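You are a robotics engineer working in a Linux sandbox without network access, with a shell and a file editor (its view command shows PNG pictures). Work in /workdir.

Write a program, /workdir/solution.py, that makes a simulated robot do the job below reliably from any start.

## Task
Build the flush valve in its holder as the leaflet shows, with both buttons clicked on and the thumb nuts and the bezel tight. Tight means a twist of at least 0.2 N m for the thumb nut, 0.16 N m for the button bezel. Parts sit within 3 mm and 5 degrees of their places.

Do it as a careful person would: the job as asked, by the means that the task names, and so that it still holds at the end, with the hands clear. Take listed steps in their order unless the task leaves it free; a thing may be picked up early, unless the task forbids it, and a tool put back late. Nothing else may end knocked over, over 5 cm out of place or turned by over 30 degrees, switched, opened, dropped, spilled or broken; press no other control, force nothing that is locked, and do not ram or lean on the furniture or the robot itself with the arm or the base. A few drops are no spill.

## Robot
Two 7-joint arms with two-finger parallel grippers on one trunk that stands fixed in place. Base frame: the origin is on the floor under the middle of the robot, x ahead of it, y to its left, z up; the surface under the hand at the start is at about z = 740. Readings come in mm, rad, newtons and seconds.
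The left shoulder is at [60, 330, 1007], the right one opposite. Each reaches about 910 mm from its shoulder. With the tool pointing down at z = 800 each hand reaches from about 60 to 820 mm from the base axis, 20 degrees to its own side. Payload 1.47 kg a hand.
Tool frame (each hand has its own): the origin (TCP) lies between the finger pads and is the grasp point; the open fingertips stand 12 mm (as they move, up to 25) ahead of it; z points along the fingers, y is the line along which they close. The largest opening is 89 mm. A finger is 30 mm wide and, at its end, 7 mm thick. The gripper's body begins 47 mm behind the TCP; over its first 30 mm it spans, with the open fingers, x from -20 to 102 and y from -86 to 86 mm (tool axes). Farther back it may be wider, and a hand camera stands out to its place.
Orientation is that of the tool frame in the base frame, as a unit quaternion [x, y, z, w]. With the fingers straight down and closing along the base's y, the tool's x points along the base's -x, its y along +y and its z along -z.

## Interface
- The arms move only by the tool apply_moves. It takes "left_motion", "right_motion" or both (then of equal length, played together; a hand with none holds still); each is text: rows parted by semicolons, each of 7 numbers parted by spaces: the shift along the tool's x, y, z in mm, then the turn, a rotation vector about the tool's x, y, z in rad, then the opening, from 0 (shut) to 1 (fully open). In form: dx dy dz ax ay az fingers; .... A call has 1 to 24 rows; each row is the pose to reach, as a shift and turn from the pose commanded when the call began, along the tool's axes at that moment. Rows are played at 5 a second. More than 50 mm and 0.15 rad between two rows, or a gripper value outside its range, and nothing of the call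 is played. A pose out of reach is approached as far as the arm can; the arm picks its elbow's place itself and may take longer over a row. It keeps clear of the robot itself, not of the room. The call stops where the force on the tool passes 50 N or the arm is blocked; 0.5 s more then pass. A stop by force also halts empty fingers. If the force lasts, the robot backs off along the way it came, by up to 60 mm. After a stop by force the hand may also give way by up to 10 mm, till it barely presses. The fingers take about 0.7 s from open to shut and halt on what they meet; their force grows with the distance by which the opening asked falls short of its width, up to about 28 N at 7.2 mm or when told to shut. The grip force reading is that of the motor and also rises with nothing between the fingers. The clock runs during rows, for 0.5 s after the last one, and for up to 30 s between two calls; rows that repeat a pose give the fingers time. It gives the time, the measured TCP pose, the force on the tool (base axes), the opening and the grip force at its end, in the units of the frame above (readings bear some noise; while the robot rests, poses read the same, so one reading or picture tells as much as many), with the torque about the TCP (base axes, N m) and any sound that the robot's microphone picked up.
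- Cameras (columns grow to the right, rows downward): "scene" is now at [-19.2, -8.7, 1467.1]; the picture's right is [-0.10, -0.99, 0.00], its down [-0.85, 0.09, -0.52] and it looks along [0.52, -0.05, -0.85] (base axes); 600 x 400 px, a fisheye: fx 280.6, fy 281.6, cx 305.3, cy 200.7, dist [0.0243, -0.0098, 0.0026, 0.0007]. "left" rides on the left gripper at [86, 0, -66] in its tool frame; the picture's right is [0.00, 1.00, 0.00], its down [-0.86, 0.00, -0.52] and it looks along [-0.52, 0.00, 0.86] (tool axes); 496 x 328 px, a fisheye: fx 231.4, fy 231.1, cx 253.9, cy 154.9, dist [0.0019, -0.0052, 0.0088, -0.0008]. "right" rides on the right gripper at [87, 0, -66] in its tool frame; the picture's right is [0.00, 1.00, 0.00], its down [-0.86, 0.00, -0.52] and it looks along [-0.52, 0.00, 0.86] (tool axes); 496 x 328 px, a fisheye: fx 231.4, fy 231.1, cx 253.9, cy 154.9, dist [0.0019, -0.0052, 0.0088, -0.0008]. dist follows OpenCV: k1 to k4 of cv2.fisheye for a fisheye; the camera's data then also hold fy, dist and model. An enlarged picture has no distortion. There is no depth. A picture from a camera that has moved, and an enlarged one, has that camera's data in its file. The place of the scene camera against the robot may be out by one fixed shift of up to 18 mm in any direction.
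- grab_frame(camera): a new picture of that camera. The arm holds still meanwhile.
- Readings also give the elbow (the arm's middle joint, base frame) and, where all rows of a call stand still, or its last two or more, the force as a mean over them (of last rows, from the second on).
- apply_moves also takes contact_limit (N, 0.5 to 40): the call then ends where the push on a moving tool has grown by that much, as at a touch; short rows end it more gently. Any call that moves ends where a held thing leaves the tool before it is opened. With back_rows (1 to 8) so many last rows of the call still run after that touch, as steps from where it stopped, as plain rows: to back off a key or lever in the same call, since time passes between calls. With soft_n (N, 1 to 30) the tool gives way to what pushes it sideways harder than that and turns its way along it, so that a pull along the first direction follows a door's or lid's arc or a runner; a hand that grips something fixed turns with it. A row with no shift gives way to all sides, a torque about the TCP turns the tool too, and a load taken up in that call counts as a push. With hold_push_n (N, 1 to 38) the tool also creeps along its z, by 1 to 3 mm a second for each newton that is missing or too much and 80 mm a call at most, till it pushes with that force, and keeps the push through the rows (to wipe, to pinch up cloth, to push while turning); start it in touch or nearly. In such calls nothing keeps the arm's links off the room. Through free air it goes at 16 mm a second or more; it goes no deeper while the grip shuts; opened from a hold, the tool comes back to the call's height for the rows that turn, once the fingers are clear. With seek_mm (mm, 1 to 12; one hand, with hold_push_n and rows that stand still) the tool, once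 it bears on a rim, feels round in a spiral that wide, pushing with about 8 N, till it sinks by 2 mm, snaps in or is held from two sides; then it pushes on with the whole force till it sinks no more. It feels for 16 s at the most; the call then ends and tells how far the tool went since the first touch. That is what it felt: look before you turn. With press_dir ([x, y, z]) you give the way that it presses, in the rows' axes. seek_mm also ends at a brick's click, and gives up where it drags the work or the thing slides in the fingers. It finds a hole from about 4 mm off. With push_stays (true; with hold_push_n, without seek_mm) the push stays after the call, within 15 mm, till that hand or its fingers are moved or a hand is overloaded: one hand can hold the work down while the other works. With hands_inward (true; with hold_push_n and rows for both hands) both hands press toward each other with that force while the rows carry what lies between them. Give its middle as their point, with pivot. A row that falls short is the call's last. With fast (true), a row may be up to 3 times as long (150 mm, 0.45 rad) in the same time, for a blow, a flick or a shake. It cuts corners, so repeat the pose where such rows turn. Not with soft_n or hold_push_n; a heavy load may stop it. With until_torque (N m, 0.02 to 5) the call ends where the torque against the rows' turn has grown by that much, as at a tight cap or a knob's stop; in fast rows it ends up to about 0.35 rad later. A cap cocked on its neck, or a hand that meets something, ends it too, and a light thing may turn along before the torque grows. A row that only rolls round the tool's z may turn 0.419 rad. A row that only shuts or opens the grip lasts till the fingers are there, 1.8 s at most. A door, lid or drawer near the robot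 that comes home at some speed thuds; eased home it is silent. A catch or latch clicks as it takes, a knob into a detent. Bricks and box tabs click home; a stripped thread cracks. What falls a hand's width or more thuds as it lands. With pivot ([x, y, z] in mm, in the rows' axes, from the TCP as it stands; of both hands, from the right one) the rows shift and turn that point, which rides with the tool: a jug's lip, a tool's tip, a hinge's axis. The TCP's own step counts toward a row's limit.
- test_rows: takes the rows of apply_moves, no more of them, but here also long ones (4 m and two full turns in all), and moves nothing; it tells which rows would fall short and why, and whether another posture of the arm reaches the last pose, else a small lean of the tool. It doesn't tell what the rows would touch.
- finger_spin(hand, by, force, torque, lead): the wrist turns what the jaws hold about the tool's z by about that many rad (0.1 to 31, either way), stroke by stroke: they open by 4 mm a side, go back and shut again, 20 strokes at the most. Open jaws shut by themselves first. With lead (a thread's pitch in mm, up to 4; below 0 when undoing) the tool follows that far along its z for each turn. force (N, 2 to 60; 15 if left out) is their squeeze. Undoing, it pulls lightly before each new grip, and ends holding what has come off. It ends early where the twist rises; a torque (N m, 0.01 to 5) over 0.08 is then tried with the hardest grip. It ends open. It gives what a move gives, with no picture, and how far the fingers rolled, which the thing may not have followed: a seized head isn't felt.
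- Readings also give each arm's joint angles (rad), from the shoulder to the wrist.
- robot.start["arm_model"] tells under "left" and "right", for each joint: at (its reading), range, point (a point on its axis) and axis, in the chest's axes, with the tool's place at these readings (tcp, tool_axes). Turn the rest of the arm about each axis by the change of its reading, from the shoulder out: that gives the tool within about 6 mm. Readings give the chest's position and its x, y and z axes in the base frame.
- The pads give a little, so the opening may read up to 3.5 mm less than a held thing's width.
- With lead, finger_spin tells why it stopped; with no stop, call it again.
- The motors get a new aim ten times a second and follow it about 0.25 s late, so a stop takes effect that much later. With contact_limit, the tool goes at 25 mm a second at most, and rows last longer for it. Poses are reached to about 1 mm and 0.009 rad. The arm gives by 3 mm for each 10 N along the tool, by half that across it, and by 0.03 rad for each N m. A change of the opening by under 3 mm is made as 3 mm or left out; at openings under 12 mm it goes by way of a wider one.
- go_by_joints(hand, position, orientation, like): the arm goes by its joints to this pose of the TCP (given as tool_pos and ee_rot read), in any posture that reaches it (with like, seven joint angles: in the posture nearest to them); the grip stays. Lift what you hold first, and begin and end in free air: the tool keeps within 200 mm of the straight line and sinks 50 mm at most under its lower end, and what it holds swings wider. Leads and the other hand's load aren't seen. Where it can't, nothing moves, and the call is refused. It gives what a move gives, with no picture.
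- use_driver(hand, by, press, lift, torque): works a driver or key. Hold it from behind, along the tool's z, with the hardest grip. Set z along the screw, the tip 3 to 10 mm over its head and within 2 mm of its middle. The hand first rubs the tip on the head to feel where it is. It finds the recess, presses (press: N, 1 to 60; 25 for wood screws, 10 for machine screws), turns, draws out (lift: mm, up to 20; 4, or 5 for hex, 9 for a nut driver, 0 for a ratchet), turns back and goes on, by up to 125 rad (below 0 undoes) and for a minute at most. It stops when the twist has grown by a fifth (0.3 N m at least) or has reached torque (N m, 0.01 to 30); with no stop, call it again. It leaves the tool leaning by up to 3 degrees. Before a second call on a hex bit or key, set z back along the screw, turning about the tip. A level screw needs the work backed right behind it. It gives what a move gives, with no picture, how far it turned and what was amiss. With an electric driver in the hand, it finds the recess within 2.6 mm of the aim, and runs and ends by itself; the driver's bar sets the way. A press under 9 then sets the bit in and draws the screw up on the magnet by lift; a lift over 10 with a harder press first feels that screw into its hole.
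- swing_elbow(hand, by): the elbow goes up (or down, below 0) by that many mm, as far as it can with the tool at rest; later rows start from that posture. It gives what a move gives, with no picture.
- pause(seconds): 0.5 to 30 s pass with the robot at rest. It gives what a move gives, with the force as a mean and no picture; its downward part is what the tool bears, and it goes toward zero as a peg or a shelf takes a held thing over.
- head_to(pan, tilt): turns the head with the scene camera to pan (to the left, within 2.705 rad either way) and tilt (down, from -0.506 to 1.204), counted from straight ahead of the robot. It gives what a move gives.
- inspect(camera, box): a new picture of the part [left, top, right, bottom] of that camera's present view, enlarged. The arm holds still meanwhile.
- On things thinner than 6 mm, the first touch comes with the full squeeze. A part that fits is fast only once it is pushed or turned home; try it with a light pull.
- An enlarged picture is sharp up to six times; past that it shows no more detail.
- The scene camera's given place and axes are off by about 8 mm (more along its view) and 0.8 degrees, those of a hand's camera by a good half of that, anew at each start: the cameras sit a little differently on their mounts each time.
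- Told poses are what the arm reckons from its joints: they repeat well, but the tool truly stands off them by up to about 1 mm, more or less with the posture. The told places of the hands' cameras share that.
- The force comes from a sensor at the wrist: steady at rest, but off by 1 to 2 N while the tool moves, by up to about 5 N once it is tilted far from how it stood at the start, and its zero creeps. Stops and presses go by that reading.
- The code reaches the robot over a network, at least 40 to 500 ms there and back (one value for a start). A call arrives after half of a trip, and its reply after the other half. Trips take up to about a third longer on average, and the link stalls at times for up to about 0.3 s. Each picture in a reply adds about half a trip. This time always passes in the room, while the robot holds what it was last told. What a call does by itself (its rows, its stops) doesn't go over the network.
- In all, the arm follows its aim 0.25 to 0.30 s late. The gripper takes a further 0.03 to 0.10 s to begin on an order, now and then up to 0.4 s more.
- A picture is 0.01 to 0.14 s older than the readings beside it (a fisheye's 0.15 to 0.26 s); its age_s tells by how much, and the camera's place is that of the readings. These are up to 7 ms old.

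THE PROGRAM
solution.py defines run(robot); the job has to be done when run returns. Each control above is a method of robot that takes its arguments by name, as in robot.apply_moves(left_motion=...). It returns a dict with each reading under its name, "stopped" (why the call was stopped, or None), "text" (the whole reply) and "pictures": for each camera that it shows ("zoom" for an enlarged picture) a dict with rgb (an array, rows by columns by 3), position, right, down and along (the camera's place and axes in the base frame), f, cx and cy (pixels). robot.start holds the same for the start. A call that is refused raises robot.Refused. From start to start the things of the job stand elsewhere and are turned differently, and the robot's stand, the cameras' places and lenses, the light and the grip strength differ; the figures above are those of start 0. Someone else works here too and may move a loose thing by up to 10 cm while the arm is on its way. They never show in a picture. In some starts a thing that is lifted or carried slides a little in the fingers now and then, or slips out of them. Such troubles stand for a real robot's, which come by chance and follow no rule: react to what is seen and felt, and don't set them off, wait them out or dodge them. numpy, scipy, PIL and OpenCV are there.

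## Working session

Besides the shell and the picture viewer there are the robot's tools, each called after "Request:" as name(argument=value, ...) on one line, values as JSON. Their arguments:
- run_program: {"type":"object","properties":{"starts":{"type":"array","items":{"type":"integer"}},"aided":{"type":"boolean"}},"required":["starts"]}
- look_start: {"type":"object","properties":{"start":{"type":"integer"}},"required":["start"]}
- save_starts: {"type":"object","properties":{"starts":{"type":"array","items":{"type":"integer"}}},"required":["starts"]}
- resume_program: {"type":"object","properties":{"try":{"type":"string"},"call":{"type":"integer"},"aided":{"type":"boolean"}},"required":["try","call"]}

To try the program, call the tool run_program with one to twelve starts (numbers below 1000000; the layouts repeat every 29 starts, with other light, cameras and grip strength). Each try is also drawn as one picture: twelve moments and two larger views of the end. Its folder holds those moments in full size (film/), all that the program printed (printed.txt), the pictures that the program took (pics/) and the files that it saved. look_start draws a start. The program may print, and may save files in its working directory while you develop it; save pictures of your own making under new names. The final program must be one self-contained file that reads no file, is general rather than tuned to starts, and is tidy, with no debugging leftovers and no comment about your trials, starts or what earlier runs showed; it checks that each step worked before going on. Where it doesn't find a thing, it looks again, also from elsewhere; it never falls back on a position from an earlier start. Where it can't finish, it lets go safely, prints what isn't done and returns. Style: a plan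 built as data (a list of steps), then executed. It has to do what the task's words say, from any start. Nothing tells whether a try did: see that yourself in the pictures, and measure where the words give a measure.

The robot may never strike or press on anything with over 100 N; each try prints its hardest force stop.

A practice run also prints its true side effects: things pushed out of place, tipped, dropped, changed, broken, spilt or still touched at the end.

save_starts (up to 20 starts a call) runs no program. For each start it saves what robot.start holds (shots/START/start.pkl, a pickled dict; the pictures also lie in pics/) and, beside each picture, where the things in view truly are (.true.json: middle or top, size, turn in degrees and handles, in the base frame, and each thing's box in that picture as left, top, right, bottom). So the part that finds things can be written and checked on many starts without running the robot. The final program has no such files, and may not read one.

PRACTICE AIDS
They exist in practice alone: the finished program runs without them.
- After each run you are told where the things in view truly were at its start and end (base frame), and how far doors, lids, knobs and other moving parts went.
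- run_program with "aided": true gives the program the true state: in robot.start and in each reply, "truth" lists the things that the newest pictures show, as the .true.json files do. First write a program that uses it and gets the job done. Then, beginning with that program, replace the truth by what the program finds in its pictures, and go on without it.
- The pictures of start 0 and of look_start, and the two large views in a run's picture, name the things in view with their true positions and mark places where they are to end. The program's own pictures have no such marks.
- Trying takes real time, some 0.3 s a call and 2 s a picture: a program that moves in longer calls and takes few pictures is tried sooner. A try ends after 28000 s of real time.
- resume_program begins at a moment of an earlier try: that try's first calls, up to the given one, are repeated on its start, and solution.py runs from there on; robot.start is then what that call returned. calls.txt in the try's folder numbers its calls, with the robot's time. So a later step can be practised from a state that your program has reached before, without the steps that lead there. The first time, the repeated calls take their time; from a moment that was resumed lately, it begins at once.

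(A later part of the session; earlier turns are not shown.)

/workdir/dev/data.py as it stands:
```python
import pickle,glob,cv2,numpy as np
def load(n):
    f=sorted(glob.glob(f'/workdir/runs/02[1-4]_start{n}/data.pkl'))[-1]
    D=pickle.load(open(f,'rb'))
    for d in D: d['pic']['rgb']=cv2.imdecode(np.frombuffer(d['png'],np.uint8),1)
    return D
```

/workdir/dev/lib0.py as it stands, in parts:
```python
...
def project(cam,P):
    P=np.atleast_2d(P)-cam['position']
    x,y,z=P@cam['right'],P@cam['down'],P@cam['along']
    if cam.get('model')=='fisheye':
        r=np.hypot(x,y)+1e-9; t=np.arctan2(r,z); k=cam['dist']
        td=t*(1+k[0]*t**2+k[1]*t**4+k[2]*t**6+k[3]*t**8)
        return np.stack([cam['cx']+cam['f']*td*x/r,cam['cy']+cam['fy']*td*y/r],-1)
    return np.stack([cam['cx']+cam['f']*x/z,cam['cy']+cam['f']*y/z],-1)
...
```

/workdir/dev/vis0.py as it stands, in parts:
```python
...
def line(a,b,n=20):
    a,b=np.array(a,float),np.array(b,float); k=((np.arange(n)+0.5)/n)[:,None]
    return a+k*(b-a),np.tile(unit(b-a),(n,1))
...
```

Request:
run_program(starts=[1,2,3,5,7,10,12,13,16], aided=true)

```text
start 1: the program ran to its end; ended at 102 s after 80 calls; force stops 0; side effects: none; picture: runs/022_start1/film.png
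truly, at the start (base frame, mm): valve seal middle [526.0, 300.0, 748.0], turned -134.0 degrees; overflow tube middle [783.0, 192.0, 789.0], turned 77.0 degrees; large float middle [670.0, 257.0, 753.0], turned 144.0 degrees; float collar middle [751.0, 389.0, 747.0], turned 13.0 degrees; small float middle [586.0, 411.0, 751.0], turned 132.0 degrees; float collar middle [479.0, 396.0, 747.0], turned -159.0 degrees; column spacer middle [447.0, -70.0, 790.0], turned -84.0 degrees; push rod middle [565.0, -166.0, 763.0], turned -90.0 degrees; column spacer middle [700.0, 73.0, 790.0], turned 35.0 degrees; push rod middle [565.0, -214.0, 763.0], turned -90.0 degrees; valve bridge middle [461.0, 165.0, 755.0], turned 32.0 degrees; thumb nut middle [496.0, -140.0, 747.0], turned -173.0 degrees; thumb nut middle [683.0, -293.0, 747.0], turned -156.0 degrees; small flush button middle [703.0, -116.0, 749.0], turned 86.0 degrees; large flush button middle [556.0, -313.0, 752.0], turned 172.0 degrees; button bezel middle [525.0, -55.0, 756.0], turned 163.0 degrees
truly, at the end (base frame, mm): valve seal middle [526.0, 300.0, 748.0], turned -134.0 degrees; overflow tube middle [783.0, 192.0, 789.0], turned 77.0 degrees; large float middle [670.0, 257.0, 753.0], turned 144.0 degrees; float collar middle [751.0, 389.0, 747.0], turned 13.0 degrees; small float middle [586.0, 411.0, 751.0], turned 132.0 degrees; float collar middle [479.0, 396.0, 747.0], turned -159.0 degrees; column spacer middle [447.0, -70.0, 790.0], turned -84.0 degrees; push rod middle [565.0, -166.0, 763.0], turned -90.0 degrees; column spacer middle [700.0, 73.0, 790.0], turned 35.0 degrees; push rod middle [565.0, -214.0, 763.0], turned -90.0 degrees; valve bridge middle [461.0, 165.0, 755.0], turned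 32.0 degrees; thumb nut middle [496.0, -140.0, 747.0], turned -173.0 degrees; thumb nut middle [683.0, -293.0, 747.0], turned -156.0 degrees; small flush button middle [703.0, -116.0, 749.0], turned 86.0 degrees; large flush button middle [556.0, -313.0, 752.0], turned 172.0 degrees; button bezel middle [525.0, -55.0, 756.0], turned 163.0 degrees
29 73.03796029090881

start 2: the program ran to its end; ended at 70 s after 80 calls; force stops 0; side effects: none; picture: runs/022_start2/film.png
truly, at the start (base frame, mm): valve seal middle [429.0, -53.0, 748.0], turned 3.0 degrees; overflow tube middle [763.0, 130.0, 789.0], turned 60.0 degrees; large float middle [670.0, 169.0, 753.0], turned -87.0 degrees; float collar middle [702.0, 5.0, 747.0], turned -163.0 degrees; small float middle [625.0, 385.0, 751.0], turned 167.0 degrees; float collar middle [602.0, 243.0, 747.0], turned 121.0 degrees; column spacer middle [753.0, -259.0, 790.0], turned 64.0 degrees; push rod middle [565.0, -266.0, 763.0], turned -90.0 degrees; column spacer middle [449.0, -422.0, 790.0], turned -16.0 degrees; push rod middle [565.0, -314.0, 763.0], turned -90.0 degrees; valve bridge middle [466.0, 98.0, 755.0], turned 59.0 degrees; thumb nut middle [639.0, -182.0, 747.0], turned 171.0 degrees; thumb nut middle [505.0, -307.0, 747.0], turned -151.0 degrees; small flush button middle [525.0, -140.0, 749.0], turned -87.0 degrees; large flush button middle [753.0, -381.0, 752.0], turned 99.0 degrees; button bezel middle [819.0, -152.0, 756.0], turned 10.0 degrees
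truly, at the end (base frame, mm): valve seal middle [429.0, -53.0, 748.0], turned 3.0 degrees; overflow tube middle [763.0, 130.0, 789.0], turned 60.0 degrees; large float middle [670.0, 169.0, 753.0], turned -87.0 degrees; float collar middle [702.0, 5.0, 747.0], turned -163.0 degrees; small float middle [625.0, 385.0, 751.0], turned 167.0 degrees; float collar middle [602.0, 243.0, 747.0], turned 121.0 degrees; column spacer middle [753.0, -259.0, 790.0], turned 64.0 degrees; push rod middle [565.0, -266.0, 763.0], turned -90.0 degrees; column spacer middle [449.0, -422.0, 790.0], turned -16.0 degrees; push rod middle [565.0, -314.0, 763.0], turned -90.0 degrees; valve bridge middle [466.0, 98.0, 755.0], turned 59.0 degrees; thumb nut middle [639.0, -182.0, 747.0], turned 171.0 degrees; thumb nut middle [505.0, -307.0, 747.0], turned -151.0 degrees; small flush button middle [525.0, -140.0, 749.0], turned -87.0 degrees; large flush button middle [753.0, -381.0, 752.0], turned 99.0 degrees; button bezel middle [819.0, -152.0, 756.0], turned 10.0 degrees
29 58.99949622154236

start 3: the program ran to its end; ended at 94 s after 80 calls; force stops 0; side effects: none; picture: runs/022_start3/film.png
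truly, at the start (base frame, mm): valve seal middle [428.0, 431.0, 748.0], turned 40.0 degrees; overflow tube middle [660.0, 176.0, 789.0], turned 142.0 degrees; large float middle [561.0, 539.0, 753.0], turned 163.0 degrees; float collar middle [423.0, 113.0, 747.0], turned 140.0 degrees; small float middle [602.0, 428.0, 751.0], turned 108.0 degrees; float collar middle [627.0, 265.0, 747.0], turned -5.0 degrees; column spacer middle [795.0, -112.0, 790.0], turned -12.0 degrees; push rod middle [515.0, -116.0, 763.0], turned -90.0 degrees; column spacer middle [690.0, 64.0, 790.0], turned 80.0 degrees; push rod middle [515.0, -164.0, 763.0], turned -90.0 degrees; valve bridge middle [430.0, 258.0, 755.0], turned -90.0 degrees; thumb nut middle [735.0, -255.0, 747.0], turned 47.0 degrees; thumb nut middle [365.0, 204.0, 747.0], turned -45.0 degrees; small flush button middle [396.0, -81.0, 749.0], turned 152.0 degrees; large flush button middle [587.0, -2.0, 752.0], turned 21.0 degrees; button bezel middle [509.0, -245.0, 756.0], turned -175.0 degrees
truly, at the end (base frame, mm): valve seal middle [428.0, 431.0, 748.0], turned 40.0 degrees; overflow tube middle [660.0, 176.0, 789.0], turned 142.0 degrees; large float middle [561.0, 539.0, 753.0], turned 163.0 degrees; float collar middle [423.0, 113.0, 747.0], turned 140.0 degrees; small float middle [602.0, 428.0, 751.0], turned 108.0 degrees; float collar middle [627.0, 265.0, 747.0], turned -5.0 degrees; column spacer middle [795.0, -112.0, 790.0], turned -12.0 degrees; push rod middle [515.0, -116.0, 763.0], turned -90.0 degrees; column spacer middle [690.0, 64.0, 790.0], turned 80.0 degrees; push rod middle [515.0, -164.0, 763.0], turned -90.0 degrees; valve bridge middle [430.0, 258.0, 755.0], turned -90.0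 degrees; thumb nut middle [735.0, -255.0, 747.0], turned 47.0 degrees; thumb nut middle [365.0, 204.0, 747.0], turned -45.0 degrees; small flush button middle [396.0, -81.0, 749.0], turned 152.0 degrees; large flush button middle [587.0, -2.0, 752.0], turned 21.0 degrees; button bezel middle [509.0, -245.0, 756.0], turned -175.0 degrees
29 69.75908422470093

start 5: the program ran to its end; ended at 75 s after 80 calls; force stops 0; side effects: none; picture: runs/022_start5/film.png
truly, at the start (base frame, mm): valve seal middle [531.0, 480.0, 748.0], turned 168.0 degrees; overflow tube middle [494.0, 259.0, 789.0], turned -74.0 degrees; large float middle [413.0, 441.0, 753.0], turned 0.0 degrees; float collar middle [632.0, 472.0, 747.0], turned 88.0 degrees; small float middle [606.0, 348.0, 751.0], turned 124.0 degrees; float collar middle [759.0, 368.0, 747.0], turned 62.0 degrees; column spacer middle [506.0, -106.0, 790.0], turned -65.0 degrees; push rod middle [565.0, -166.0, 763.0], turned -90.0 degrees; column spacer middle [656.0, -251.0, 790.0], turned 121.0 degrees; push rod middle [565.0, -214.0, 763.0], turned -90.0 degrees; valve bridge middle [466.0, 55.0, 755.0], turned -62.0 degrees; thumb nut middle [831.0, -113.0, 747.0], turned -80.0 degrees; thumb nut middle [731.0, 215.0, 747.0], turned -119.0 degrees; small flush button middle [511.0, -266.0, 749.0], turned 20.0 degrees; large flush button middle [454.0, -235.0, 752.0], turned -82.0 degrees; button bezel middle [728.0, 12.0, 756.0], turned -116.0 degrees
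truly, at the end (base frame, mm): valve seal middle [531.0, 480.0, 748.0], turned 168.0 degrees; overflow tube middle [494.0, 259.0, 789.0], turned -74.0 degrees; large float middle [413.0, 441.0, 753.0], turned 0.0 degrees; float collar middle [632.0, 472.0, 747.0], turned 88.0 degrees; small float middle [606.0, 348.0, 751.0], turned 124.0 degrees; float collar middle [759.0, 368.0, 747.0], turned 62.0 degrees; column spacer middle [506.0, -106.0, 790.0], turned -65.0 degrees; push rod middle [565.0, -166.0, 763.0], turned -90.0 degrees; column spacer middle [656.0, -251.0, 790.0], turned 121.0 degrees; push rod middle [565.0, -214.0, 763.0], turned -90.0 degrees; valve bridge middle [466.0, 55.0, 755.0], turned -62.0 degrees; thumb nut middle [831.0, -113.0, 747.0], turned -80.0 degrees; thumb nut middle [731.0, 215.0, 747.0], turned -119.0 degrees; small flush button middle [511.0, -266.0, 749.0], turned 20.0 degrees; large flush button middle [454.0, -235.0, 752.0], turned -82.0 degrees; button bezel middle [728.0, 12.0, 756.0], turned -116.0 degrees
29 63.903128147125244

start 7: the program ran to its end; ended at 126 s after 83 calls; force stops 0; side effects: none; picture: runs/022_start7/film.png
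truly, at the start (base frame, mm): valve seal middle [641.0, 200.0, 748.0], turned -147.0 degrees; overflow tube middle [625.0, -96.0, 789.0], turned 103.0 degrees; large float middle [763.0, 381.0, 753.0], turned -24.0 degrees; float collar middle [611.0, 388.0, 747.0], turned -178.0 degrees; small float middle [483.0, 249.0, 751.0], turned 134.0 degrees; float collar middle [764.0, 117.0, 747.0], turned -173.0 degrees; column spacer middle [535.0, -185.0, 790.0], turned -156.0 degrees; column spacer middle [559.0, -359.0, 790.0], turned -81.0 degrees; valve bridge middle [521.0, 113.0, 755.0], turned 121.0 degrees; thumb nut middle [730.0, -106.0, 747.0], turned 17.0 degrees; thumb nut middle [826.0, -289.0, 747.0], turned -118.0 degrees; small flush button middle [458.0, -226.0, 749.0], turned 55.0 degrees; large flush button middle [506.0, -122.0, 752.0], turned 33.0 degrees; button bezel middle [693.0, -173.0, 756.0], turned -2.0 degrees; valve base middle [645.0, 45.0, 822.0], turned -90.0 degrees
truly, at the end (base frame, mm): valve seal middle [641.0, 200.0, 748.0], turned -147.0 degrees; overflow tube middle [625.0, -96.0, 789.0], turned 103.0 degrees; large float middle [763.0, 381.0, 753.0], turned -24.0 degrees; float collar middle [611.0, 388.0, 747.0], turned -178.0 degrees; small float middle [483.0, 249.0, 751.0], turned 134.0 degrees; float collar middle [764.0, 117.0, 747.0], turned -173.0 degrees; column spacer middle [535.0, -185.0, 790.0], turned -156.0 degrees; push rod middle [615.0, -216.0, 763.0], turned -90.0 degrees; column spacer middle [559.0, -359.0, 790.0], turned -81.0 degrees; push rod middle [615.0, -264.0, 763.0], turned -90.0 degrees; valve bridge middle [521.0, 113.0, 755.0], turned 121.0 degrees; thumb nut middle [730.0, -106.0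, 747.0], turned 17.0 degrees; thumb nut middle [826.0, -289.0, 747.0], turned -118.0 degrees; small flush button middle [458.0, -226.0, 749.0], turned 55.0 degrees; large flush button middle [506.0, -122.0, 752.0], turned 33.0 degrees; button bezel middle [693.0, -173.0, 756.0], turned -2.0 degrees
30 86.42929029464722

start 10: the program ran to its end; ended at 103 s after 80 calls; force stops 0; side effects: none; picture: runs/022_start10/film.png
truly, at the start (base frame, mm): valve seal middle [687.0, 81.0, 748.0], turned -70.0 degrees; overflow tube middle [551.0, 89.0, 789.0], turned 41.0 degrees; large float middle [519.0, 358.0, 753.0], turned 141.0 degrees; float collar middle [589.0, 265.0, 747.0], turned 65.0 degrees; small float middle [635.0, 187.0, 751.0], turned -117.0 degrees; float collar middle [787.0, -91.0, 747.0], turned 32.0 degrees; column spacer middle [489.0, -173.0, 790.0], turned -8.0 degrees; push rod middle [565.0, -316.0, 763.0], turned -90.0 degrees; column spacer middle [526.0, -90.0, 790.0], turned 106.0 degrees; push rod middle [565.0, -364.0, 763.0], turned -90.0 degrees; valve bridge middle [686.0, -247.0, 755.0], turned 71.0 degrees; thumb nut middle [414.0, -13.0, 747.0], turned -31.0 degrees; thumb nut middle [499.0, -250.0, 747.0], turned -153.0 degrees; small flush button middle [533.0, -426.0, 749.0], turned 15.0 degrees; large flush button middle [665.0, -419.0, 752.0], turned -100.0 degrees; button bezel middle [572.0, -514.0, 756.0], turned 55.0 degrees
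truly, at the end (base frame, mm): valve seal middle [687.0, 81.0, 748.0], turned -70.0 degrees; overflow tube middle [551.0, 89.0, 789.0], turned 41.0 degrees; large float middle [519.0, 358.0, 753.0], turned 141.0 degrees; float collar middle [589.0, 265.0, 747.0], turned 65.0 degrees; small float middle [635.0, 187.0, 751.0], turned -117.0 degrees; float collar middle [787.0, -91.0, 747.0], turned 32.0 degrees; column spacer middle [489.0, -173.0, 790.0], turned -8.0 degrees; push rod middle [565.0, -316.0, 763.0], turned -90.0 degrees; column spacer middle [526.0, -90.0, 790.0], turned 106.0 degrees; push rod middle [565.0, -364.0, 763.0], turned -90.0 degrees; valve bridge middle [686.0, -247.0, 755.0], turned 71.0 degrees; thumb nut middle [414.0, -13.0, 747.0], turned -31.0 degrees; thumb nut middle [499.0, -250.0, 747.0], turned -153.0 degrees; small flush button middle [533.0, -426.0, 749.0], turned 15.0 degrees; large flush button middle [665.0, -419.0, 752.0], turned -100.0 degrees; button bezel middle [572.0, -514.0, 756.0], turned 55.0 degrees
29 75.7544915676117

start 12: the program ran to its end; ended at 97 s after 80 calls; force stops 0; side effects: none; picture: runs/022_start12/film.png
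truly, at the start (base frame, mm): valve seal middle [566.0, 153.0, 748.0], turned -26.0 degrees; overflow tube middle [776.0, 29.0, 789.0], turned -155.0 degrees; large float middle [655.0, 246.0, 753.0], turned 114.0 degrees; float collar middle [458.0, 152.0, 747.0], turned 168.0 degrees; small float middle [475.0, 235.0, 751.0], turned 122.0 degrees; float collar middle [618.0, 324.0, 747.0], turned 142.0 degrees; column spacer middle [512.0, -244.0, 790.0], turned 153.0 degrees; push rod middle [565.0, -266.0, 763.0], turned -90.0 degrees; column spacer middle [560.0, -136.0, 790.0], turned -114.0 degrees; push rod middle [565.0, -314.0, 763.0], turned -90.0 degrees; valve bridge middle [434.0, 11.0, 755.0], turned 106.0 degrees; thumb nut middle [430.0, -117.0, 747.0], turned -71.0 degrees; thumb nut middle [616.0, -230.0, 747.0], turned 161.0 degrees; small flush button middle [411.0, -298.0, 749.0], turned 86.0 degrees; large flush button middle [839.0, -301.0, 752.0], turned 178.0 degrees; button bezel middle [762.0, -270.0, 756.0], turned -78.0 degrees
truly, at the end (base frame, mm): valve seal middle [566.0, 153.0, 748.0], turned -26.0 degrees; overflow tube middle [776.0, 29.0, 789.0], turned -155.0 degrees; large float middle [655.0, 246.0, 753.0], turned 114.0 degrees; float collar middle [458.0, 152.0, 747.0], turned 168.0 degrees; small float middle [475.0, 235.0, 751.0], turned 122.0 degrees; float collar middle [618.0, 324.0, 747.0], turned 142.0 degrees; column spacer middle [512.0, -244.0, 790.0], turned 153.0 degrees; push rod middle [565.0, -266.0, 763.0], turned -90.0 degrees; column spacer middle [560.0, -136.0, 790.0], turned -114.0 degrees; push rod middle [565.0, -314.0, 763.0], turned -90.0 degrees; valve bridge middle [434.0, 11.0, 755.0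], turned 106.0 degrees; thumb nut middle [430.0, -117.0, 747.0], turned -71.0 degrees; thumb nut middle [616.0, -230.0, 747.0], turned 161.0 degrees; small flush button middle [411.0, -298.0, 749.0], turned 86.0 degrees; large flush button middle [839.0, -301.0, 752.0], turned 178.0 degrees; button bezel middle [762.0, -270.0, 756.0], turned -78.0 degrees
29 70.66427254676819

start 13: the program ran to its end; ended at 72 s after 80 calls; force stops 0; side effects: none; picture: runs/022_start13/film.png
truly, at the start (base frame, mm): valve seal middle [508.0, 57.0, 748.0], turned -106.0 degrees; overflow tube middle [578.0, 333.0, 789.0], turned 82.0 degrees; large float middle [516.0, 144.0, 753.0], turned 170.0 degrees; float collar middle [708.0, -8.0, 747.0], turned 60.0 degrees; small float middle [600.0, 94.0, 751.0], turned 131.0 degrees; float collar middle [611.0, 241.0, 747.0], turned 16.0 degrees; column spacer middle [689.0, -117.0, 790.0], turned 76.0 degrees; push rod middle [565.0, -316.0, 763.0], turned -90.0 degrees; column spacer middle [793.0, -255.0, 790.0], turned 17.0 degrees; push rod middle [565.0, -364.0, 763.0], turned -90.0 degrees; valve bridge middle [427.0, 10.0, 755.0], turned -92.0 degrees; thumb nut middle [559.0, -242.0, 747.0], turned 150.0 degrees; thumb nut middle [598.0, -431.0, 747.0], turned 54.0 degrees; small flush button middle [720.0, -213.0, 749.0], turned 114.0 degrees; large flush button middle [592.0, -186.0, 752.0], turned 92.0 degrees; button bezel middle [507.0, -411.0, 756.0], turned 110.0 degrees
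truly, at the end (base frame, mm): valve seal middle [508.0, 57.0, 748.0], turned -106.0 degrees; overflow tube middle [578.0, 333.0, 789.0], turned 82.0 degrees; large float middle [516.0, 144.0, 753.0], turned 170.0 degrees; float collar middle [708.0, -8.0, 747.0], turned 60.0 degrees; small float middle [600.0, 94.0, 751.0], turned 131.0 degrees; float collar middle [611.0, 241.0, 747.0], turned 16.0 degrees; column spacer middle [689.0, -117.0, 790.0], turned 76.0 degrees; push rod middle [565.0, -316.0, 763.0], turned -90.0 degrees; column spacer middle [793.0, -255.0, 790.0], turned 17.0 degrees; push rod middle [565.0, -364.0, 763.0], turned -90.0 degrees; valve bridge middle [427.0, 10.0, 755.0], turned -92.0 degrees; thumb nut middle [559.0, -242.0, 747.0], turned 150.0 degrees; thumb nut middle [598.0, -431.0, 747.0], turned 54.0 degrees; small flush button middle [720.0, -213.0, 749.0], turned 114.0 degrees; large flush button middle [592.0, -186.0, 752.0], turned 92.0 degrees; button bezel middle [507.0, -411.0, 756.0], turned 110.0 degrees
29 61.51349663734436

start 16: the program ran to its end; ended at 103 s after 80 calls; force stops 0; side effects: none; picture: runs/022_start16/film.png
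truly, at the start (base frame, mm): valve seal middle [435.0, 488.0, 748.0], turned 29.0 degrees; overflow tube middle [550.0, 478.0, 789.0], turned 57.0 degrees; large float middle [518.0, 371.0, 753.0], turned -29.0 degrees; float collar middle [656.0, 299.0, 747.0], turned -102.0 degrees; small float middle [557.0, 271.0, 751.0], turned -105.0 degrees; float collar middle [670.0, 90.0, 747.0], turned -1.0 degrees; column spacer middle [595.0, -271.0, 790.0], turned -97.0 degrees; push rod middle [565.0, -166.0, 763.0], turned -90.0 degrees; column spacer middle [674.0, -68.0, 790.0], turned -96.0 degrees; push rod middle [565.0, -214.0, 763.0], turned -90.0 degrees; valve bridge middle [470.0, -67.0, 755.0], turned 166.0 degrees; thumb nut middle [745.0, -106.0, 747.0], turned -103.0 degrees; thumb nut middle [610.0, -52.0, 747.0], turned 35.0 degrees; small flush button middle [431.0, -151.0, 749.0], turned 173.0 degrees; large flush button middle [481.0, -265.0, 752.0], turned -92.0 degrees; button bezel middle [809.0, 1.0, 756.0], turned -24.0 degrees
truly, at the end (base frame, mm): valve seal middle [435.0, 488.0, 748.0], turned 29.0 degrees; overflow tube middle [550.0, 478.0, 789.0], turned 57.0 degrees; large float middle [518.0, 371.0, 753.0], turned -29.0 degrees; float collar middle [656.0, 299.0, 747.0], turned -102.0 degrees; small float middle [557.0, 271.0, 751.0], turned -105.0 degrees; float collar middle [670.0, 90.0, 747.0], turned -1.0 degrees; column spacer middle [595.0, -271.0, 790.0], turned -97.0 degrees; push rod middle [565.0, -166.0, 763.0], turned -90.0 degrees; column spacer middle [674.0, -68.0, 790.0], turned -96.0 degrees; push rod middle [565.0, -214.0, 763.0], turned -90.0 degrees; valve bridge middle [470.0, -67.0, 755.0], turned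 166.0 degrees; thumb nut middle [745.0, -106.0, 747.0], turned -103.0 degrees; thumb nut middle [610.0, -52.0, 747.0], turned 35.0 degrees; small flush button middle [431.0, -151.0, 749.0], turned 173.0 degrees; large flush button middle [481.0, -265.0, 752.0], turned -92.0 degrees; button bezel middle [809.0, 1.0, 756.0], turned -24.0 degrees
29 72.98146629333496
```

```bash
cd /workdir; ls runs/005_start0 runs/016_start0 | head -70 | tr '\n' ' '; python3 - <<'EOF'
import sys; sys.path.insert(0,'dev')
from data import *
exec(open('dev/lib0.py').read())
D=load(13); ims=[]; seen=set()
for d in D:
    if d['cam']=='scene' or d['tag'] in seen or d['tag']=='holder': continue
    seen.add(d['tag']); im=d['pic']['rgb']; r=100 if 'bridge' not in d['tag'] else 190
    if 'nut' in d['tag'] or 'button' in d['tag']: r=55
    t=min([t for t in d['truth'] if t['name']==d['tag']],key=lambda t:np.linalg.norm(project(d['pic'],t['centre'])[0]-248))
    u,v=project(d['pic'],t['centre'])[0]
    ims.append(cv2.resize(cv2.getRectSubPix(im,(2*r,2*r),(u,v)),(260,260),interpolation=cv2.INTER_CUBIC))
while len(ims)%4: ims.append(ims[0]*0)
cv2.imwrite('/tmp/t.png',np.vstack([np.hstack(ims[i:i+4]) for i in range(0,len(ims),4)])[...,::-1])
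EOF
```

```text
runs/005_start0: calls.txt film film.png leaf0.png leaf1.png leaf2.png leaf3.png leaf4.png left_base.png left_float_collar.png left_large_float.png left_overflow_tube.png left_small_float.png left_valve_bridge.png left_valve_seal.png pics printed.txt right_button_bezel.png right_column_spacer.png right_large_flush_button.png right_push_rod.png right_small_flush_button.png right_thumb_nut.png right_valve_bridge.png solution.py  runs/016_start0: calls.txt film film.png nut.png pics printed.txt rod_above.png rod_done.png solution.py 
```

View /tmp/t.png

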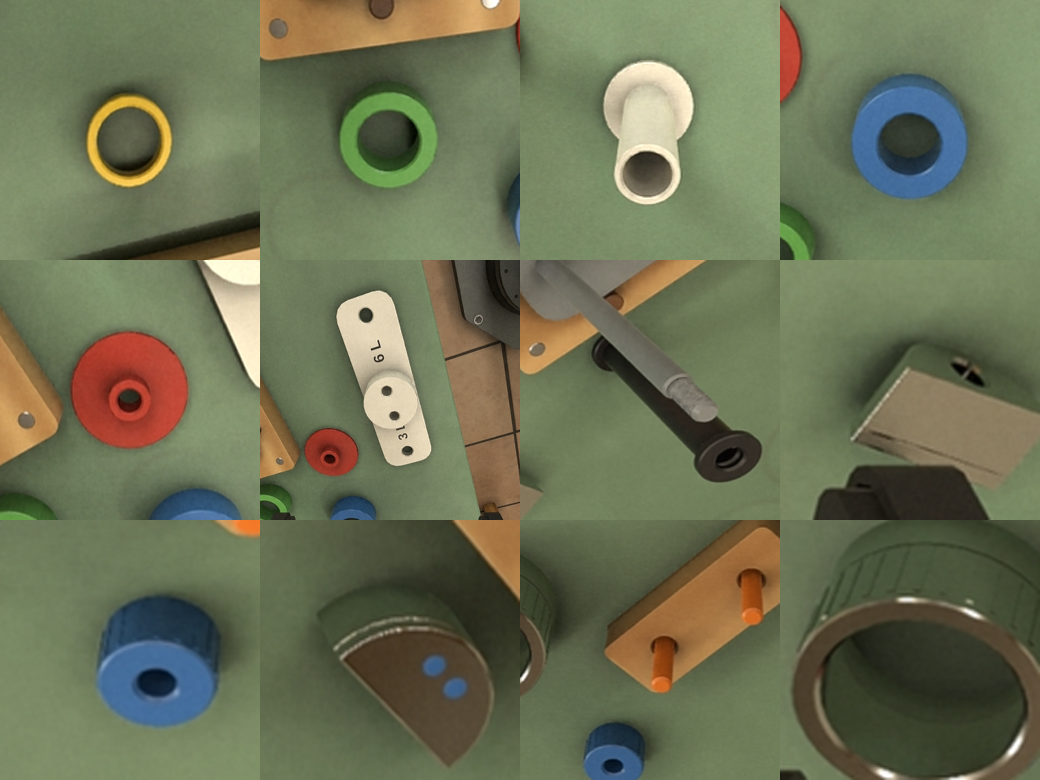

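```bash
cd /workdir; cat > /tmp/col.py <<'EOF'
import sys; sys.path.insert(0,'dev')
from data import *
exec(open('dev/lib0.py').read())
import collections
S=collections.defaultdict(list); TB=[]
spec={'valve seal':(19,744),'overflow tube':(20,746),'large float':(21,766),'small float':(19,762),'float collar':(17,755),'column spacer':(10,840),'thumb nut':(9,755),'valve bridge':(15,771),'large flush button':(3,764),'small flush button':(4,757),'button bezel':(25.5,773),'push rod':(1,782)}
def feat(x): l=np.log(x+4.0); return np.stack([l[...,0]-l[...,1],l[...,2]-(l[...,0]+l[...,1])/2,l.mean(-1)],-1)
for n in (1,2,3,5,7,9,10,12,13,16,17,18):
    D=load(n)
    for d in D:
        if d['tag'] in('whole','tile','holder'): continue
        im=d['pic']['rgb']; F=feat(cv2.GaussianBlur(im.astype(np.float32),(0,0),1)); g=(F[...,0]<-0.08)
        tab=np.median(F[g],0); TB.append(np.r_[n,d['cam']=='left',tab,np.percentile(F[g]-tab,[1,99],axis=0).ravel()])
        t=min([t for t in d['truth'] if t['name']==d['tag']] or [None],key=lambda t:t and np.linalg.norm(project(d['pic'],t['centre'])[0]-248))
        if t is None: continue
        r,z=spec[t['name']]; a=np.linspace(0,6.28,16)
        # correct the told camera by the box centre
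        uv=project(d['pic'],np.c_[t['centre'][0]+r*np.cos(a),t['centre'][1]+r*np.sin(a),z+0*a])
        best=None
        for du in range(-14,15,2):
            for dv in range(-14,15,2):
                q=np.clip(np.round(uv+[du,dv]).astype(int),0,np.array(im.shape[1::-1])-1); f=F[q[:,1],q[:,0]]-tab
                sc=np.sort(np.linalg.norm(f*[1,1,0.25],axis=1))[2]-2*f.std(0).sum()*0.3
                if best is None or sc>best[0]: best=(sc,np.median(f,0))
        S[t['name']].append(best[1])
TB=np.array(TB); print('table',np.percentile(TB[:,2:],[0,10,50,90,100],axis=0))
for k,v in S.items(): v=np.array(v); print('%-20s'%k,len(v),'min',v.min(0),'med',np.median(v,0),'max',v.max(0))
EOF
python3 /tmp/col.py
```

```text
Traceback (most recent call last):
  File "/tmp/col.py", line 16, in <module>
    r,z=spec[t['name']]; a=np.linspace(0,6.28,16)
        ~~~~^^^^^^^^^^^
KeyError: 'valve base'
```

```bash
cd /workdir; sed -i "s/if t is None: continue/if t is None or t['name'] not in spec: continue/" /tmp/col.py; python3 /tmp/col.py
```

```text
table [[-0.34 -0.3   4.04 -0.49 -0.77 -2.4   0.01  0.01  0.05]
 [-0.18 -0.23  4.48 -0.34 -0.26 -1.32  0.02  0.02  0.08]
 [-0.14 -0.17  4.68 -0.17 -0.05 -0.9   0.04  0.24  0.15]
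 [-0.11 -0.1   4.85 -0.03 -0.02 -0.51  0.07  0.76  0.21]
 [-0.09  0.46  5.12 -0.02 -0.01 -0.19  0.26  1.16  0.72]]
column spacer        24 min [ 0.15 -0.02 -1.25] med [ 0.18  0.07 -0.59] max [ 0.23  0.1  -0.2 ]
overflow tube        12 min [0.17 0.01 0.26] med [0.19 0.03 0.38] max [0.19 0.05 0.43]
float collar         24 min [ 0.25 -1.23 -0.38] med [ 0.33 -0.79  0.22] max [ 0.38 -0.58  0.32]
large float          12 min [-0.32  0.61 -0.16] med [-0.18  0.65 -0.02] max [-0.14  0.8   0.09]
small float          12 min [-0.3  -0.31 -0.12] med [-0.25 -0.25 -0.03] max [-0.17 -0.18  0.11]
valve seal           12 min [ 1.03 -0.54 -0.43] med [ 1.08 -0.51 -0.37] max [ 1.13 -0.47 -0.3 ]
valve bridge         12 min [0.12 0.02 0.48] med [0.18 0.04 0.63] max [0.19 0.17 0.7 ]
small flush button   12 min [ 0.12 -0.38 -0.77] med [ 0.25 -0.12 -0.37] max [0.39 0.25 1.47]
thumb nut            24 min [-0.36  0.01 -0.15] med [-0.21  0.68 -0.01] max [-0.    0.85  0.28]
large flush button   12 min [ 0.13 -0.67 -0.7 ] med [ 0.21 -0.02 -0.01] max [0.46 0.17 0.99]
push rod             24 min [ 0.74 -1.8  -0.68] med [ 0.81 -1.19 -0.5 ] max [ 0.98 -0.99 -0.41]
button bezel         12 min [ 0.13 -0.62 -0.53] med [ 0.21 -0.05  0.02] max [0.3  0.13 0.68]
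```

```bash
mkdir -p /workdir/dev/src; cd /workdir/dev/src
cat > 10_head.py <<'EOF'
"""Builds the flush valve in its holder, in the order of the leaflet.

Every thing is modelled as a few convex prisms. The same models serve to find things in the
pictures, to measure how a part sits in the fingers, and to choose grips that touch nothing else.
Lengths are mm and angles degrees unless a name says otherwise; poses are 4 x 4 matrices.
"""
from dataclasses import dataclass, field
from functools import cached_property, lru_cache

import cv2
import numpy as np
from numpy.linalg import inv, norm
from scipy.spatial.transform import Rotation

TABLE = 740.0


class Trouble(Exception):
    """Something went wrong that another attempt may put right."""


class GiveUp(Exception):
    """The job cannot go on."""

EOF
cat > 20_geom.py <<'EOF'

# ---------------------------------------------------------------- geometry

def shift(x=0.0, y=0.0, z=0.0):
    pose = np.eye(4)
    pose[:3, 3] = x, y, z
    return pose


def turn(x=0.0, y=0.0, z=0.0):
    pose = np.eye(4)
    pose[:3, :3] = Rotation.from_rotvec([x, y, z], degrees=True).as_matrix()
    return pose


def twist(vector):
    return shift(*vector[:3]) @ turn(*vector[3:])


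def untwist(pose):
    return np.r_[pose[:3, 3], Rotation.from_matrix(pose[:3, :3]).as_rotvec(degrees=True)]


def carry(pose, points):
    return np.asarray(points, float) @ pose[:3, :3].T + pose[:3, 3]


def unit(vectors):
    return vectors / np.maximum(norm(vectors, axis=-1, keepdims=True), 1e-9)


def apart(a, b):
    """The level distance between two poses."""
    return norm(a[:2, 3] - b[:2, 3])


def grid(centre, half_x, half_y, step):
    x, y = np.meshgrid(np.arange(-half_x, half_x + 0.1, step), np.arange(-half_y, half_y + 0.1, step))
    return np.c_[x.ravel() + centre[0], y.ravel() + centre[1], np.full(x.size, TABLE)]


def arc(radius, x, y, start, end, count):
    angles = np.radians(np.linspace(start, end, count))
    return np.c_[x + radius * np.cos(angles), y + radius * np.sin(angles)]


def disc(radius, x=0.0, y=0.0):
    count = 48 if radius > 8 else 24
    return arc(radius, x, y, 0, 360 - 360 / count, count)


def box(x0, x1, y0, y1):
    x0, x1, y0, y1 = min(x0, x1), max(x0, x1), min(y0, y1), max(y0, y1)
    return np.array([[x0, y0], [x1, y0], [x1, y1], [x0, y1]], float)


def slab(half_x, half_y, corner):
    x, y = half_x - corner, half_y - corner
    quarters = ((x, y, 0), (-x, y, 90), (-x, -y, 180), (x, -y, 270))
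    return np.vstack([arc(corner, cx, cy, start, start + 90, 7) for cx, cy, start in quarters])


def rim(polygon, z, spacing=4.0, most=64):
    """Evenly spaced points on a level polygon, and the direction of its outline at each."""
    sides = np.roll(polygon, -1, 0) - polygon
    lengths = norm(sides, axis=1)
    ends = np.cumsum(lengths)
    count = int(np.clip(ends[-1] / spacing, 12, most))
    along = (np.arange(count) + 0.37) * ends[-1] / count
    side = np.searchsorted(ends, along)
    points = polygon[side] + sides[side] * (1 - (ends[side] - along) / lengths[side])[:, None]
    return np.c_[points, np.full(count, z)], np.c_[unit(sides[side]), np.zeros(count)]


def walls(polygon):
    """Outward normals and offsets of the sides of an anticlockwise convex polygon."""
    normals = unit(np.roll(polygon, -1, 0) - polygon)[:, ::-1] * [1, -1]
    return normals, (normals * polygon).sum(1)


class Prism:
    """A convex polygon drawn out between two heights."""

    def __init__(self, polygon, low, high):
        self.polygon, self.low, self.high = polygon, low, high
        self.normals, self.offsets = walls(polygon)
        self.corners = np.vstack([np.c_[polygon, np.full(len(polygon), z)] for z in (low, high)])

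    @cached_property
    def rims(self):
        return [rim(self.polygon, self.low), rim(self.polygon, self.high)]

    def edges(self, eye):
        """Both rims, and the upright lines that are sharp or that bound the prism as seen from the eye."""
        facing = self.normals @ eye[:2] > self.offsets
        sharp = (self.normals * np.roll(self.normals, 1, 0)).sum(1) < 0.7
        count = int(np.clip((self.high - self.low) / 4, 1, 16))
        heights = self.low + (np.arange(count) + 0.5) * (self.high - self.low) / count
        upright = np.tile([0.0, 0.0, 1.0], (count, 1))
        return self.rims + [(np.c_[np.tile(corner, (count, 1)), heights], upright)
                            for corner in self.polygon[sharp | (facing != np.roll(facing, 1))]]

    def hides(self, points, eye, grown):
        """Whether the way from each point to the eye passes through the prism."""
        ways = eye - points
        room = np.c_[self.offsets - points[:, :2] @ self.normals.T,
                     self.high - points[:, 2], points[:, 2] - self.low] + grown
        rate = np.c_[ways[:, :2] @ self.normals.T, ways[:, 2], -ways[:, 2]]
        rate[np.abs(rate) < 1e-9] = 1e-9
        crossing = room / rate
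        enters = np.where(rate < 0, crossing, 0).max(1)
        leaves = np.where(rate > 0, crossing, 1).min(1)
        return enters < leaves


@dataclass(eq=False)
class Shape:
    """Prisms, further outlines that show on them (marks), and points that have the thing's colour (spots)."""
    name: str
    prisms: list
    marks: list = field(default_factory=list)
    colour: str = ''
    spots: np.ndarray = None
    period: float = 0.0

    @cached_property
    def corners(self):
        return np.vstack([prism.corners for prism in self.prisms])


class Body:
    """A shape at a pose."""

    def __init__(self, shape, pose):
        self.shape, self.pose = shape, pose

    @property
    def origin(self):
        return self.pose[:3, 3]

    @cached_property
    def corners(self):
        return carry(self.pose, self.shape.corners)

    @cached_property
    def ball(self):
        centre = (self.corners.min(0) + self.corners.max(0)) / 2
        return centre, norm(self.corners - centre, axis=1).max()

    def moved(self, pose):
        return Body(self.shape, pose)

    def edges(self, eye, others=()):
        """The points of the body's edges that the eye sees, and the edges' directions there."""
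        own_eye = carry(inv(self.pose), eye)
        lines = self.shape.marks + [line for prism in self.shape.prisms for line in prism.edges(own_eye)]
        points = carry(self.pose, np.vstack([line[0] for line in lines]))
        directions = np.vstack([line[1] for line in lines]) @ self.pose[:3, :3].T
        seen = ~self.hides(points, eye, -0.15)
        for other in others:
            seen[seen] = ~other.hides(points[seen], eye, -0.15)
        return points[seen], directions[seen]

    def hides(self, points, eye, grown=0.0):
        hidden = np.zeros(len(points), bool)
        centre, radius = self.ball
        near = norm(np.cross(unit(points - eye), centre - eye), axis=1) < radius + 1
        if near.any():
            back = inv(self.pose)
            own_points, own_eye = carry(back, points[near]), carry(back, eye)
            hidden[near] = np.any([prism.hides(own_points, own_eye, grown) for prism in self.shape.prisms], 0)
        return hidden

    @cached_property
    def footprints(self):
        """For each prism, the walls of its outline from above, and its top."""
        result = []
        for prism in self.shape.prisms:
            corners = carry(self.pose, prism.corners)
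            hull = cv2.convexHull(np.float32(corners[:, :2].round(2)))[:, 0].astype(float)
            result.append((*walls(hull), corners[:, 2].max()))
        return result

    def clearance(self, points, enough=30.0):
        """The least distance from the points to the body or the space beneath it."""
        low, high = self.corners.min(0) - enough, self.corners.max(0) + enough
        points = points[(points[:, :2] > low[:2]).all(1) & (points < high).all(1)]
        for normals, offsets, top in self.footprints if len(points) else ():
            beside = (points[:, :2] @ normals.T - offsets).max(1)
            enough = min(enough, np.maximum(beside, points[:, 2] - top).min())
        return enough

EOF
cat > 30_shapes.py <<'EOF'

# ---------------------------------------------------------------- the things

def ring_spots(radius, z, x=0.0):
    return rim(disc(radius, x), z, most=12)[0]


def ring(name, colour, outer, bore, height):
    return Shape(name, [Prism(disc(outer), 0, height)], [rim(disc(bore), height)], colour,
                 ring_spots((outer + bore) / 2, height))


def button(name, flat, dots):
    """The origin is the socket, x points away from the flat side."""
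    half = np.degrees(np.arccos((12 - flat) / 21))
    outline = arc(21, -12, 0, -half, half, 25)
    marks = [rim(outline, 19.5), rim(disc(4.6), 0)] + [rim(disc(2.6, *dot), 24) for dot in dots]
    inside = 0.6 * outline + 0.4 * outline.mean(0)
    return Shape(name, [Prism(outline, 0, 24)], marks, 'chrome', rim(inside, 24, most=12)[0], period=360)


VALVE_Y, COLUMN_Y, ROD_Y = 5.0, 67.0, 12.0
ENDS = (1, -1)

BLOCK = Shape('holder',
              [Prism(slab(56, 105, 5), 0, 27.7)]
              + [Prism(disc(5, x, y), 28, 37) for end in ENDS
                 for x, y in ((39.8, 55 * end), (-39.8, 55 * end), (0, 88.8 * end))],
              [rim(disc(3.5, 44 * side, 93 * end), 28.6) for side in ENDS for end in ENDS])
BASE = Shape('valve base',
             [Prism(slab(34, 83, 14), 28, 35.6), Prism(disc(25.5, 0, VALVE_Y), 36, 41.5),
              Prism(disc(5.1, 0, VALVE_Y), 42, 87)]
             + [Prism(disc(radius, 0, COLUMN_Y * end), low, high) for end in ENDS
                for radius, low, high in ((4.9, 36, 136), (3.9, 136, 160.3))],
             [rim(disc(22.1, 0, VALVE_Y), 41)])
HOLDER = Shape('holder', BLOCK.prisms + BASE.prisms, BLOCK.marks + BASE.marks, 'wood',
               rim(slab(49, 99, 12), 28, most=20)[0], period=360)
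RACK = Shape('rod rack', [Prism(slab(16, 45, 4), 0, 18)], [], 'wood', rim(slab(11, 39, 4), 18, most=12)[0], period=180)

SEAL = Shape('valve seal', [Prism(disc(28.5), 0, 4), Prism(disc(10), 4, 16)], [rim(disc(5.9), 16)],
             'red', ring_spots(21, 4))
TUBE = Shape('overflow tube', [Prism(disc(26), 0, 6), Prism(disc(14), 6, 98)], [rim(disc(10.7), 98)],
             'white', np.vstack([ring_spots(20, 6), [[0, 0, z] for z in (30, 45, 60, 75)]]))
LARGE_FLOAT = ring('large float', 'blue', 27, 14.9, 26)
SMALL_FLOAT = ring('small float', 'green', 23, 14.9, 22)
COLLAR = ring('float collar', 'yellow', 19, 14.9, 15)
NUT = ring('thumb nut', 'blue', 12.8, 4.6, 15)
SPACER = Shape('column spacer', [Prism(disc(13), 0, 4), Prism(disc(9), 4, 96), Prism(disc(13), 96, 100)],
               [rim(disc(6), 100)], 'black', np.array([[0.0, 0.0, z] for z in range(4, 100, 10)]))
BRIDGE = Shape('valve bridge', [Prism(slab(25, 82, 16), 0, 9), Prism(disc(24, 0, VALVE_Y), 9, 31)],
               [rim(disc(radius, 0, y), z) for end in ENDS
                for radius, y, z in ((5.2, COLUMN_Y * end, 9), (4.8, VALVE_Y + ROD_Y * end, 31))],
               'white', rim(slab(17, 76, 12), 9, most=16)[0], period=360)
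ROD = Shape('push rod', [Prism(disc(4), 0, 38)], [], 'orange', np.array([[0.0, 0.0, z] for z in range(18, 39, 4)]))
LARGE_BUTTON = button('large flush button', 14, [(1, 4.3), (1, -4.3)])
SMALL_BUTTON = button('small flush button', 8, [(0.5, 0)])
BEZEL = Shape('button bezel', [Prism(disc(28), 0, 12), Prism(disc(28.5), 12, 33)], [rim(disc(22.3), 33)],
              'chrome', ring_spots(25.3, 33))

EOF
cat > /tmp/meas.py <<'EOF'
import sys; sys.path.insert(0,'/workdir/dev')
import json,cv2,numpy as np,glob
ims=[cv2.imread('/workdir/runs/005_start0/'+n+'.png') for n in ('right_column_spacer','right_button_bezel','right_valve_bridge','right_push_rod','left_base','right_large_flush_button')]
ims=[cv2.resize(i,(400,400),interpolation=cv2.INTER_AREA) for i in ims]
cv2.imwrite('/tmp/t.png',np.vstack([np.hstack(ims[:3]),np.hstack(ims[3:])]))
EOF
python3 /tmp/meas.py
```

```text
(no output)
```

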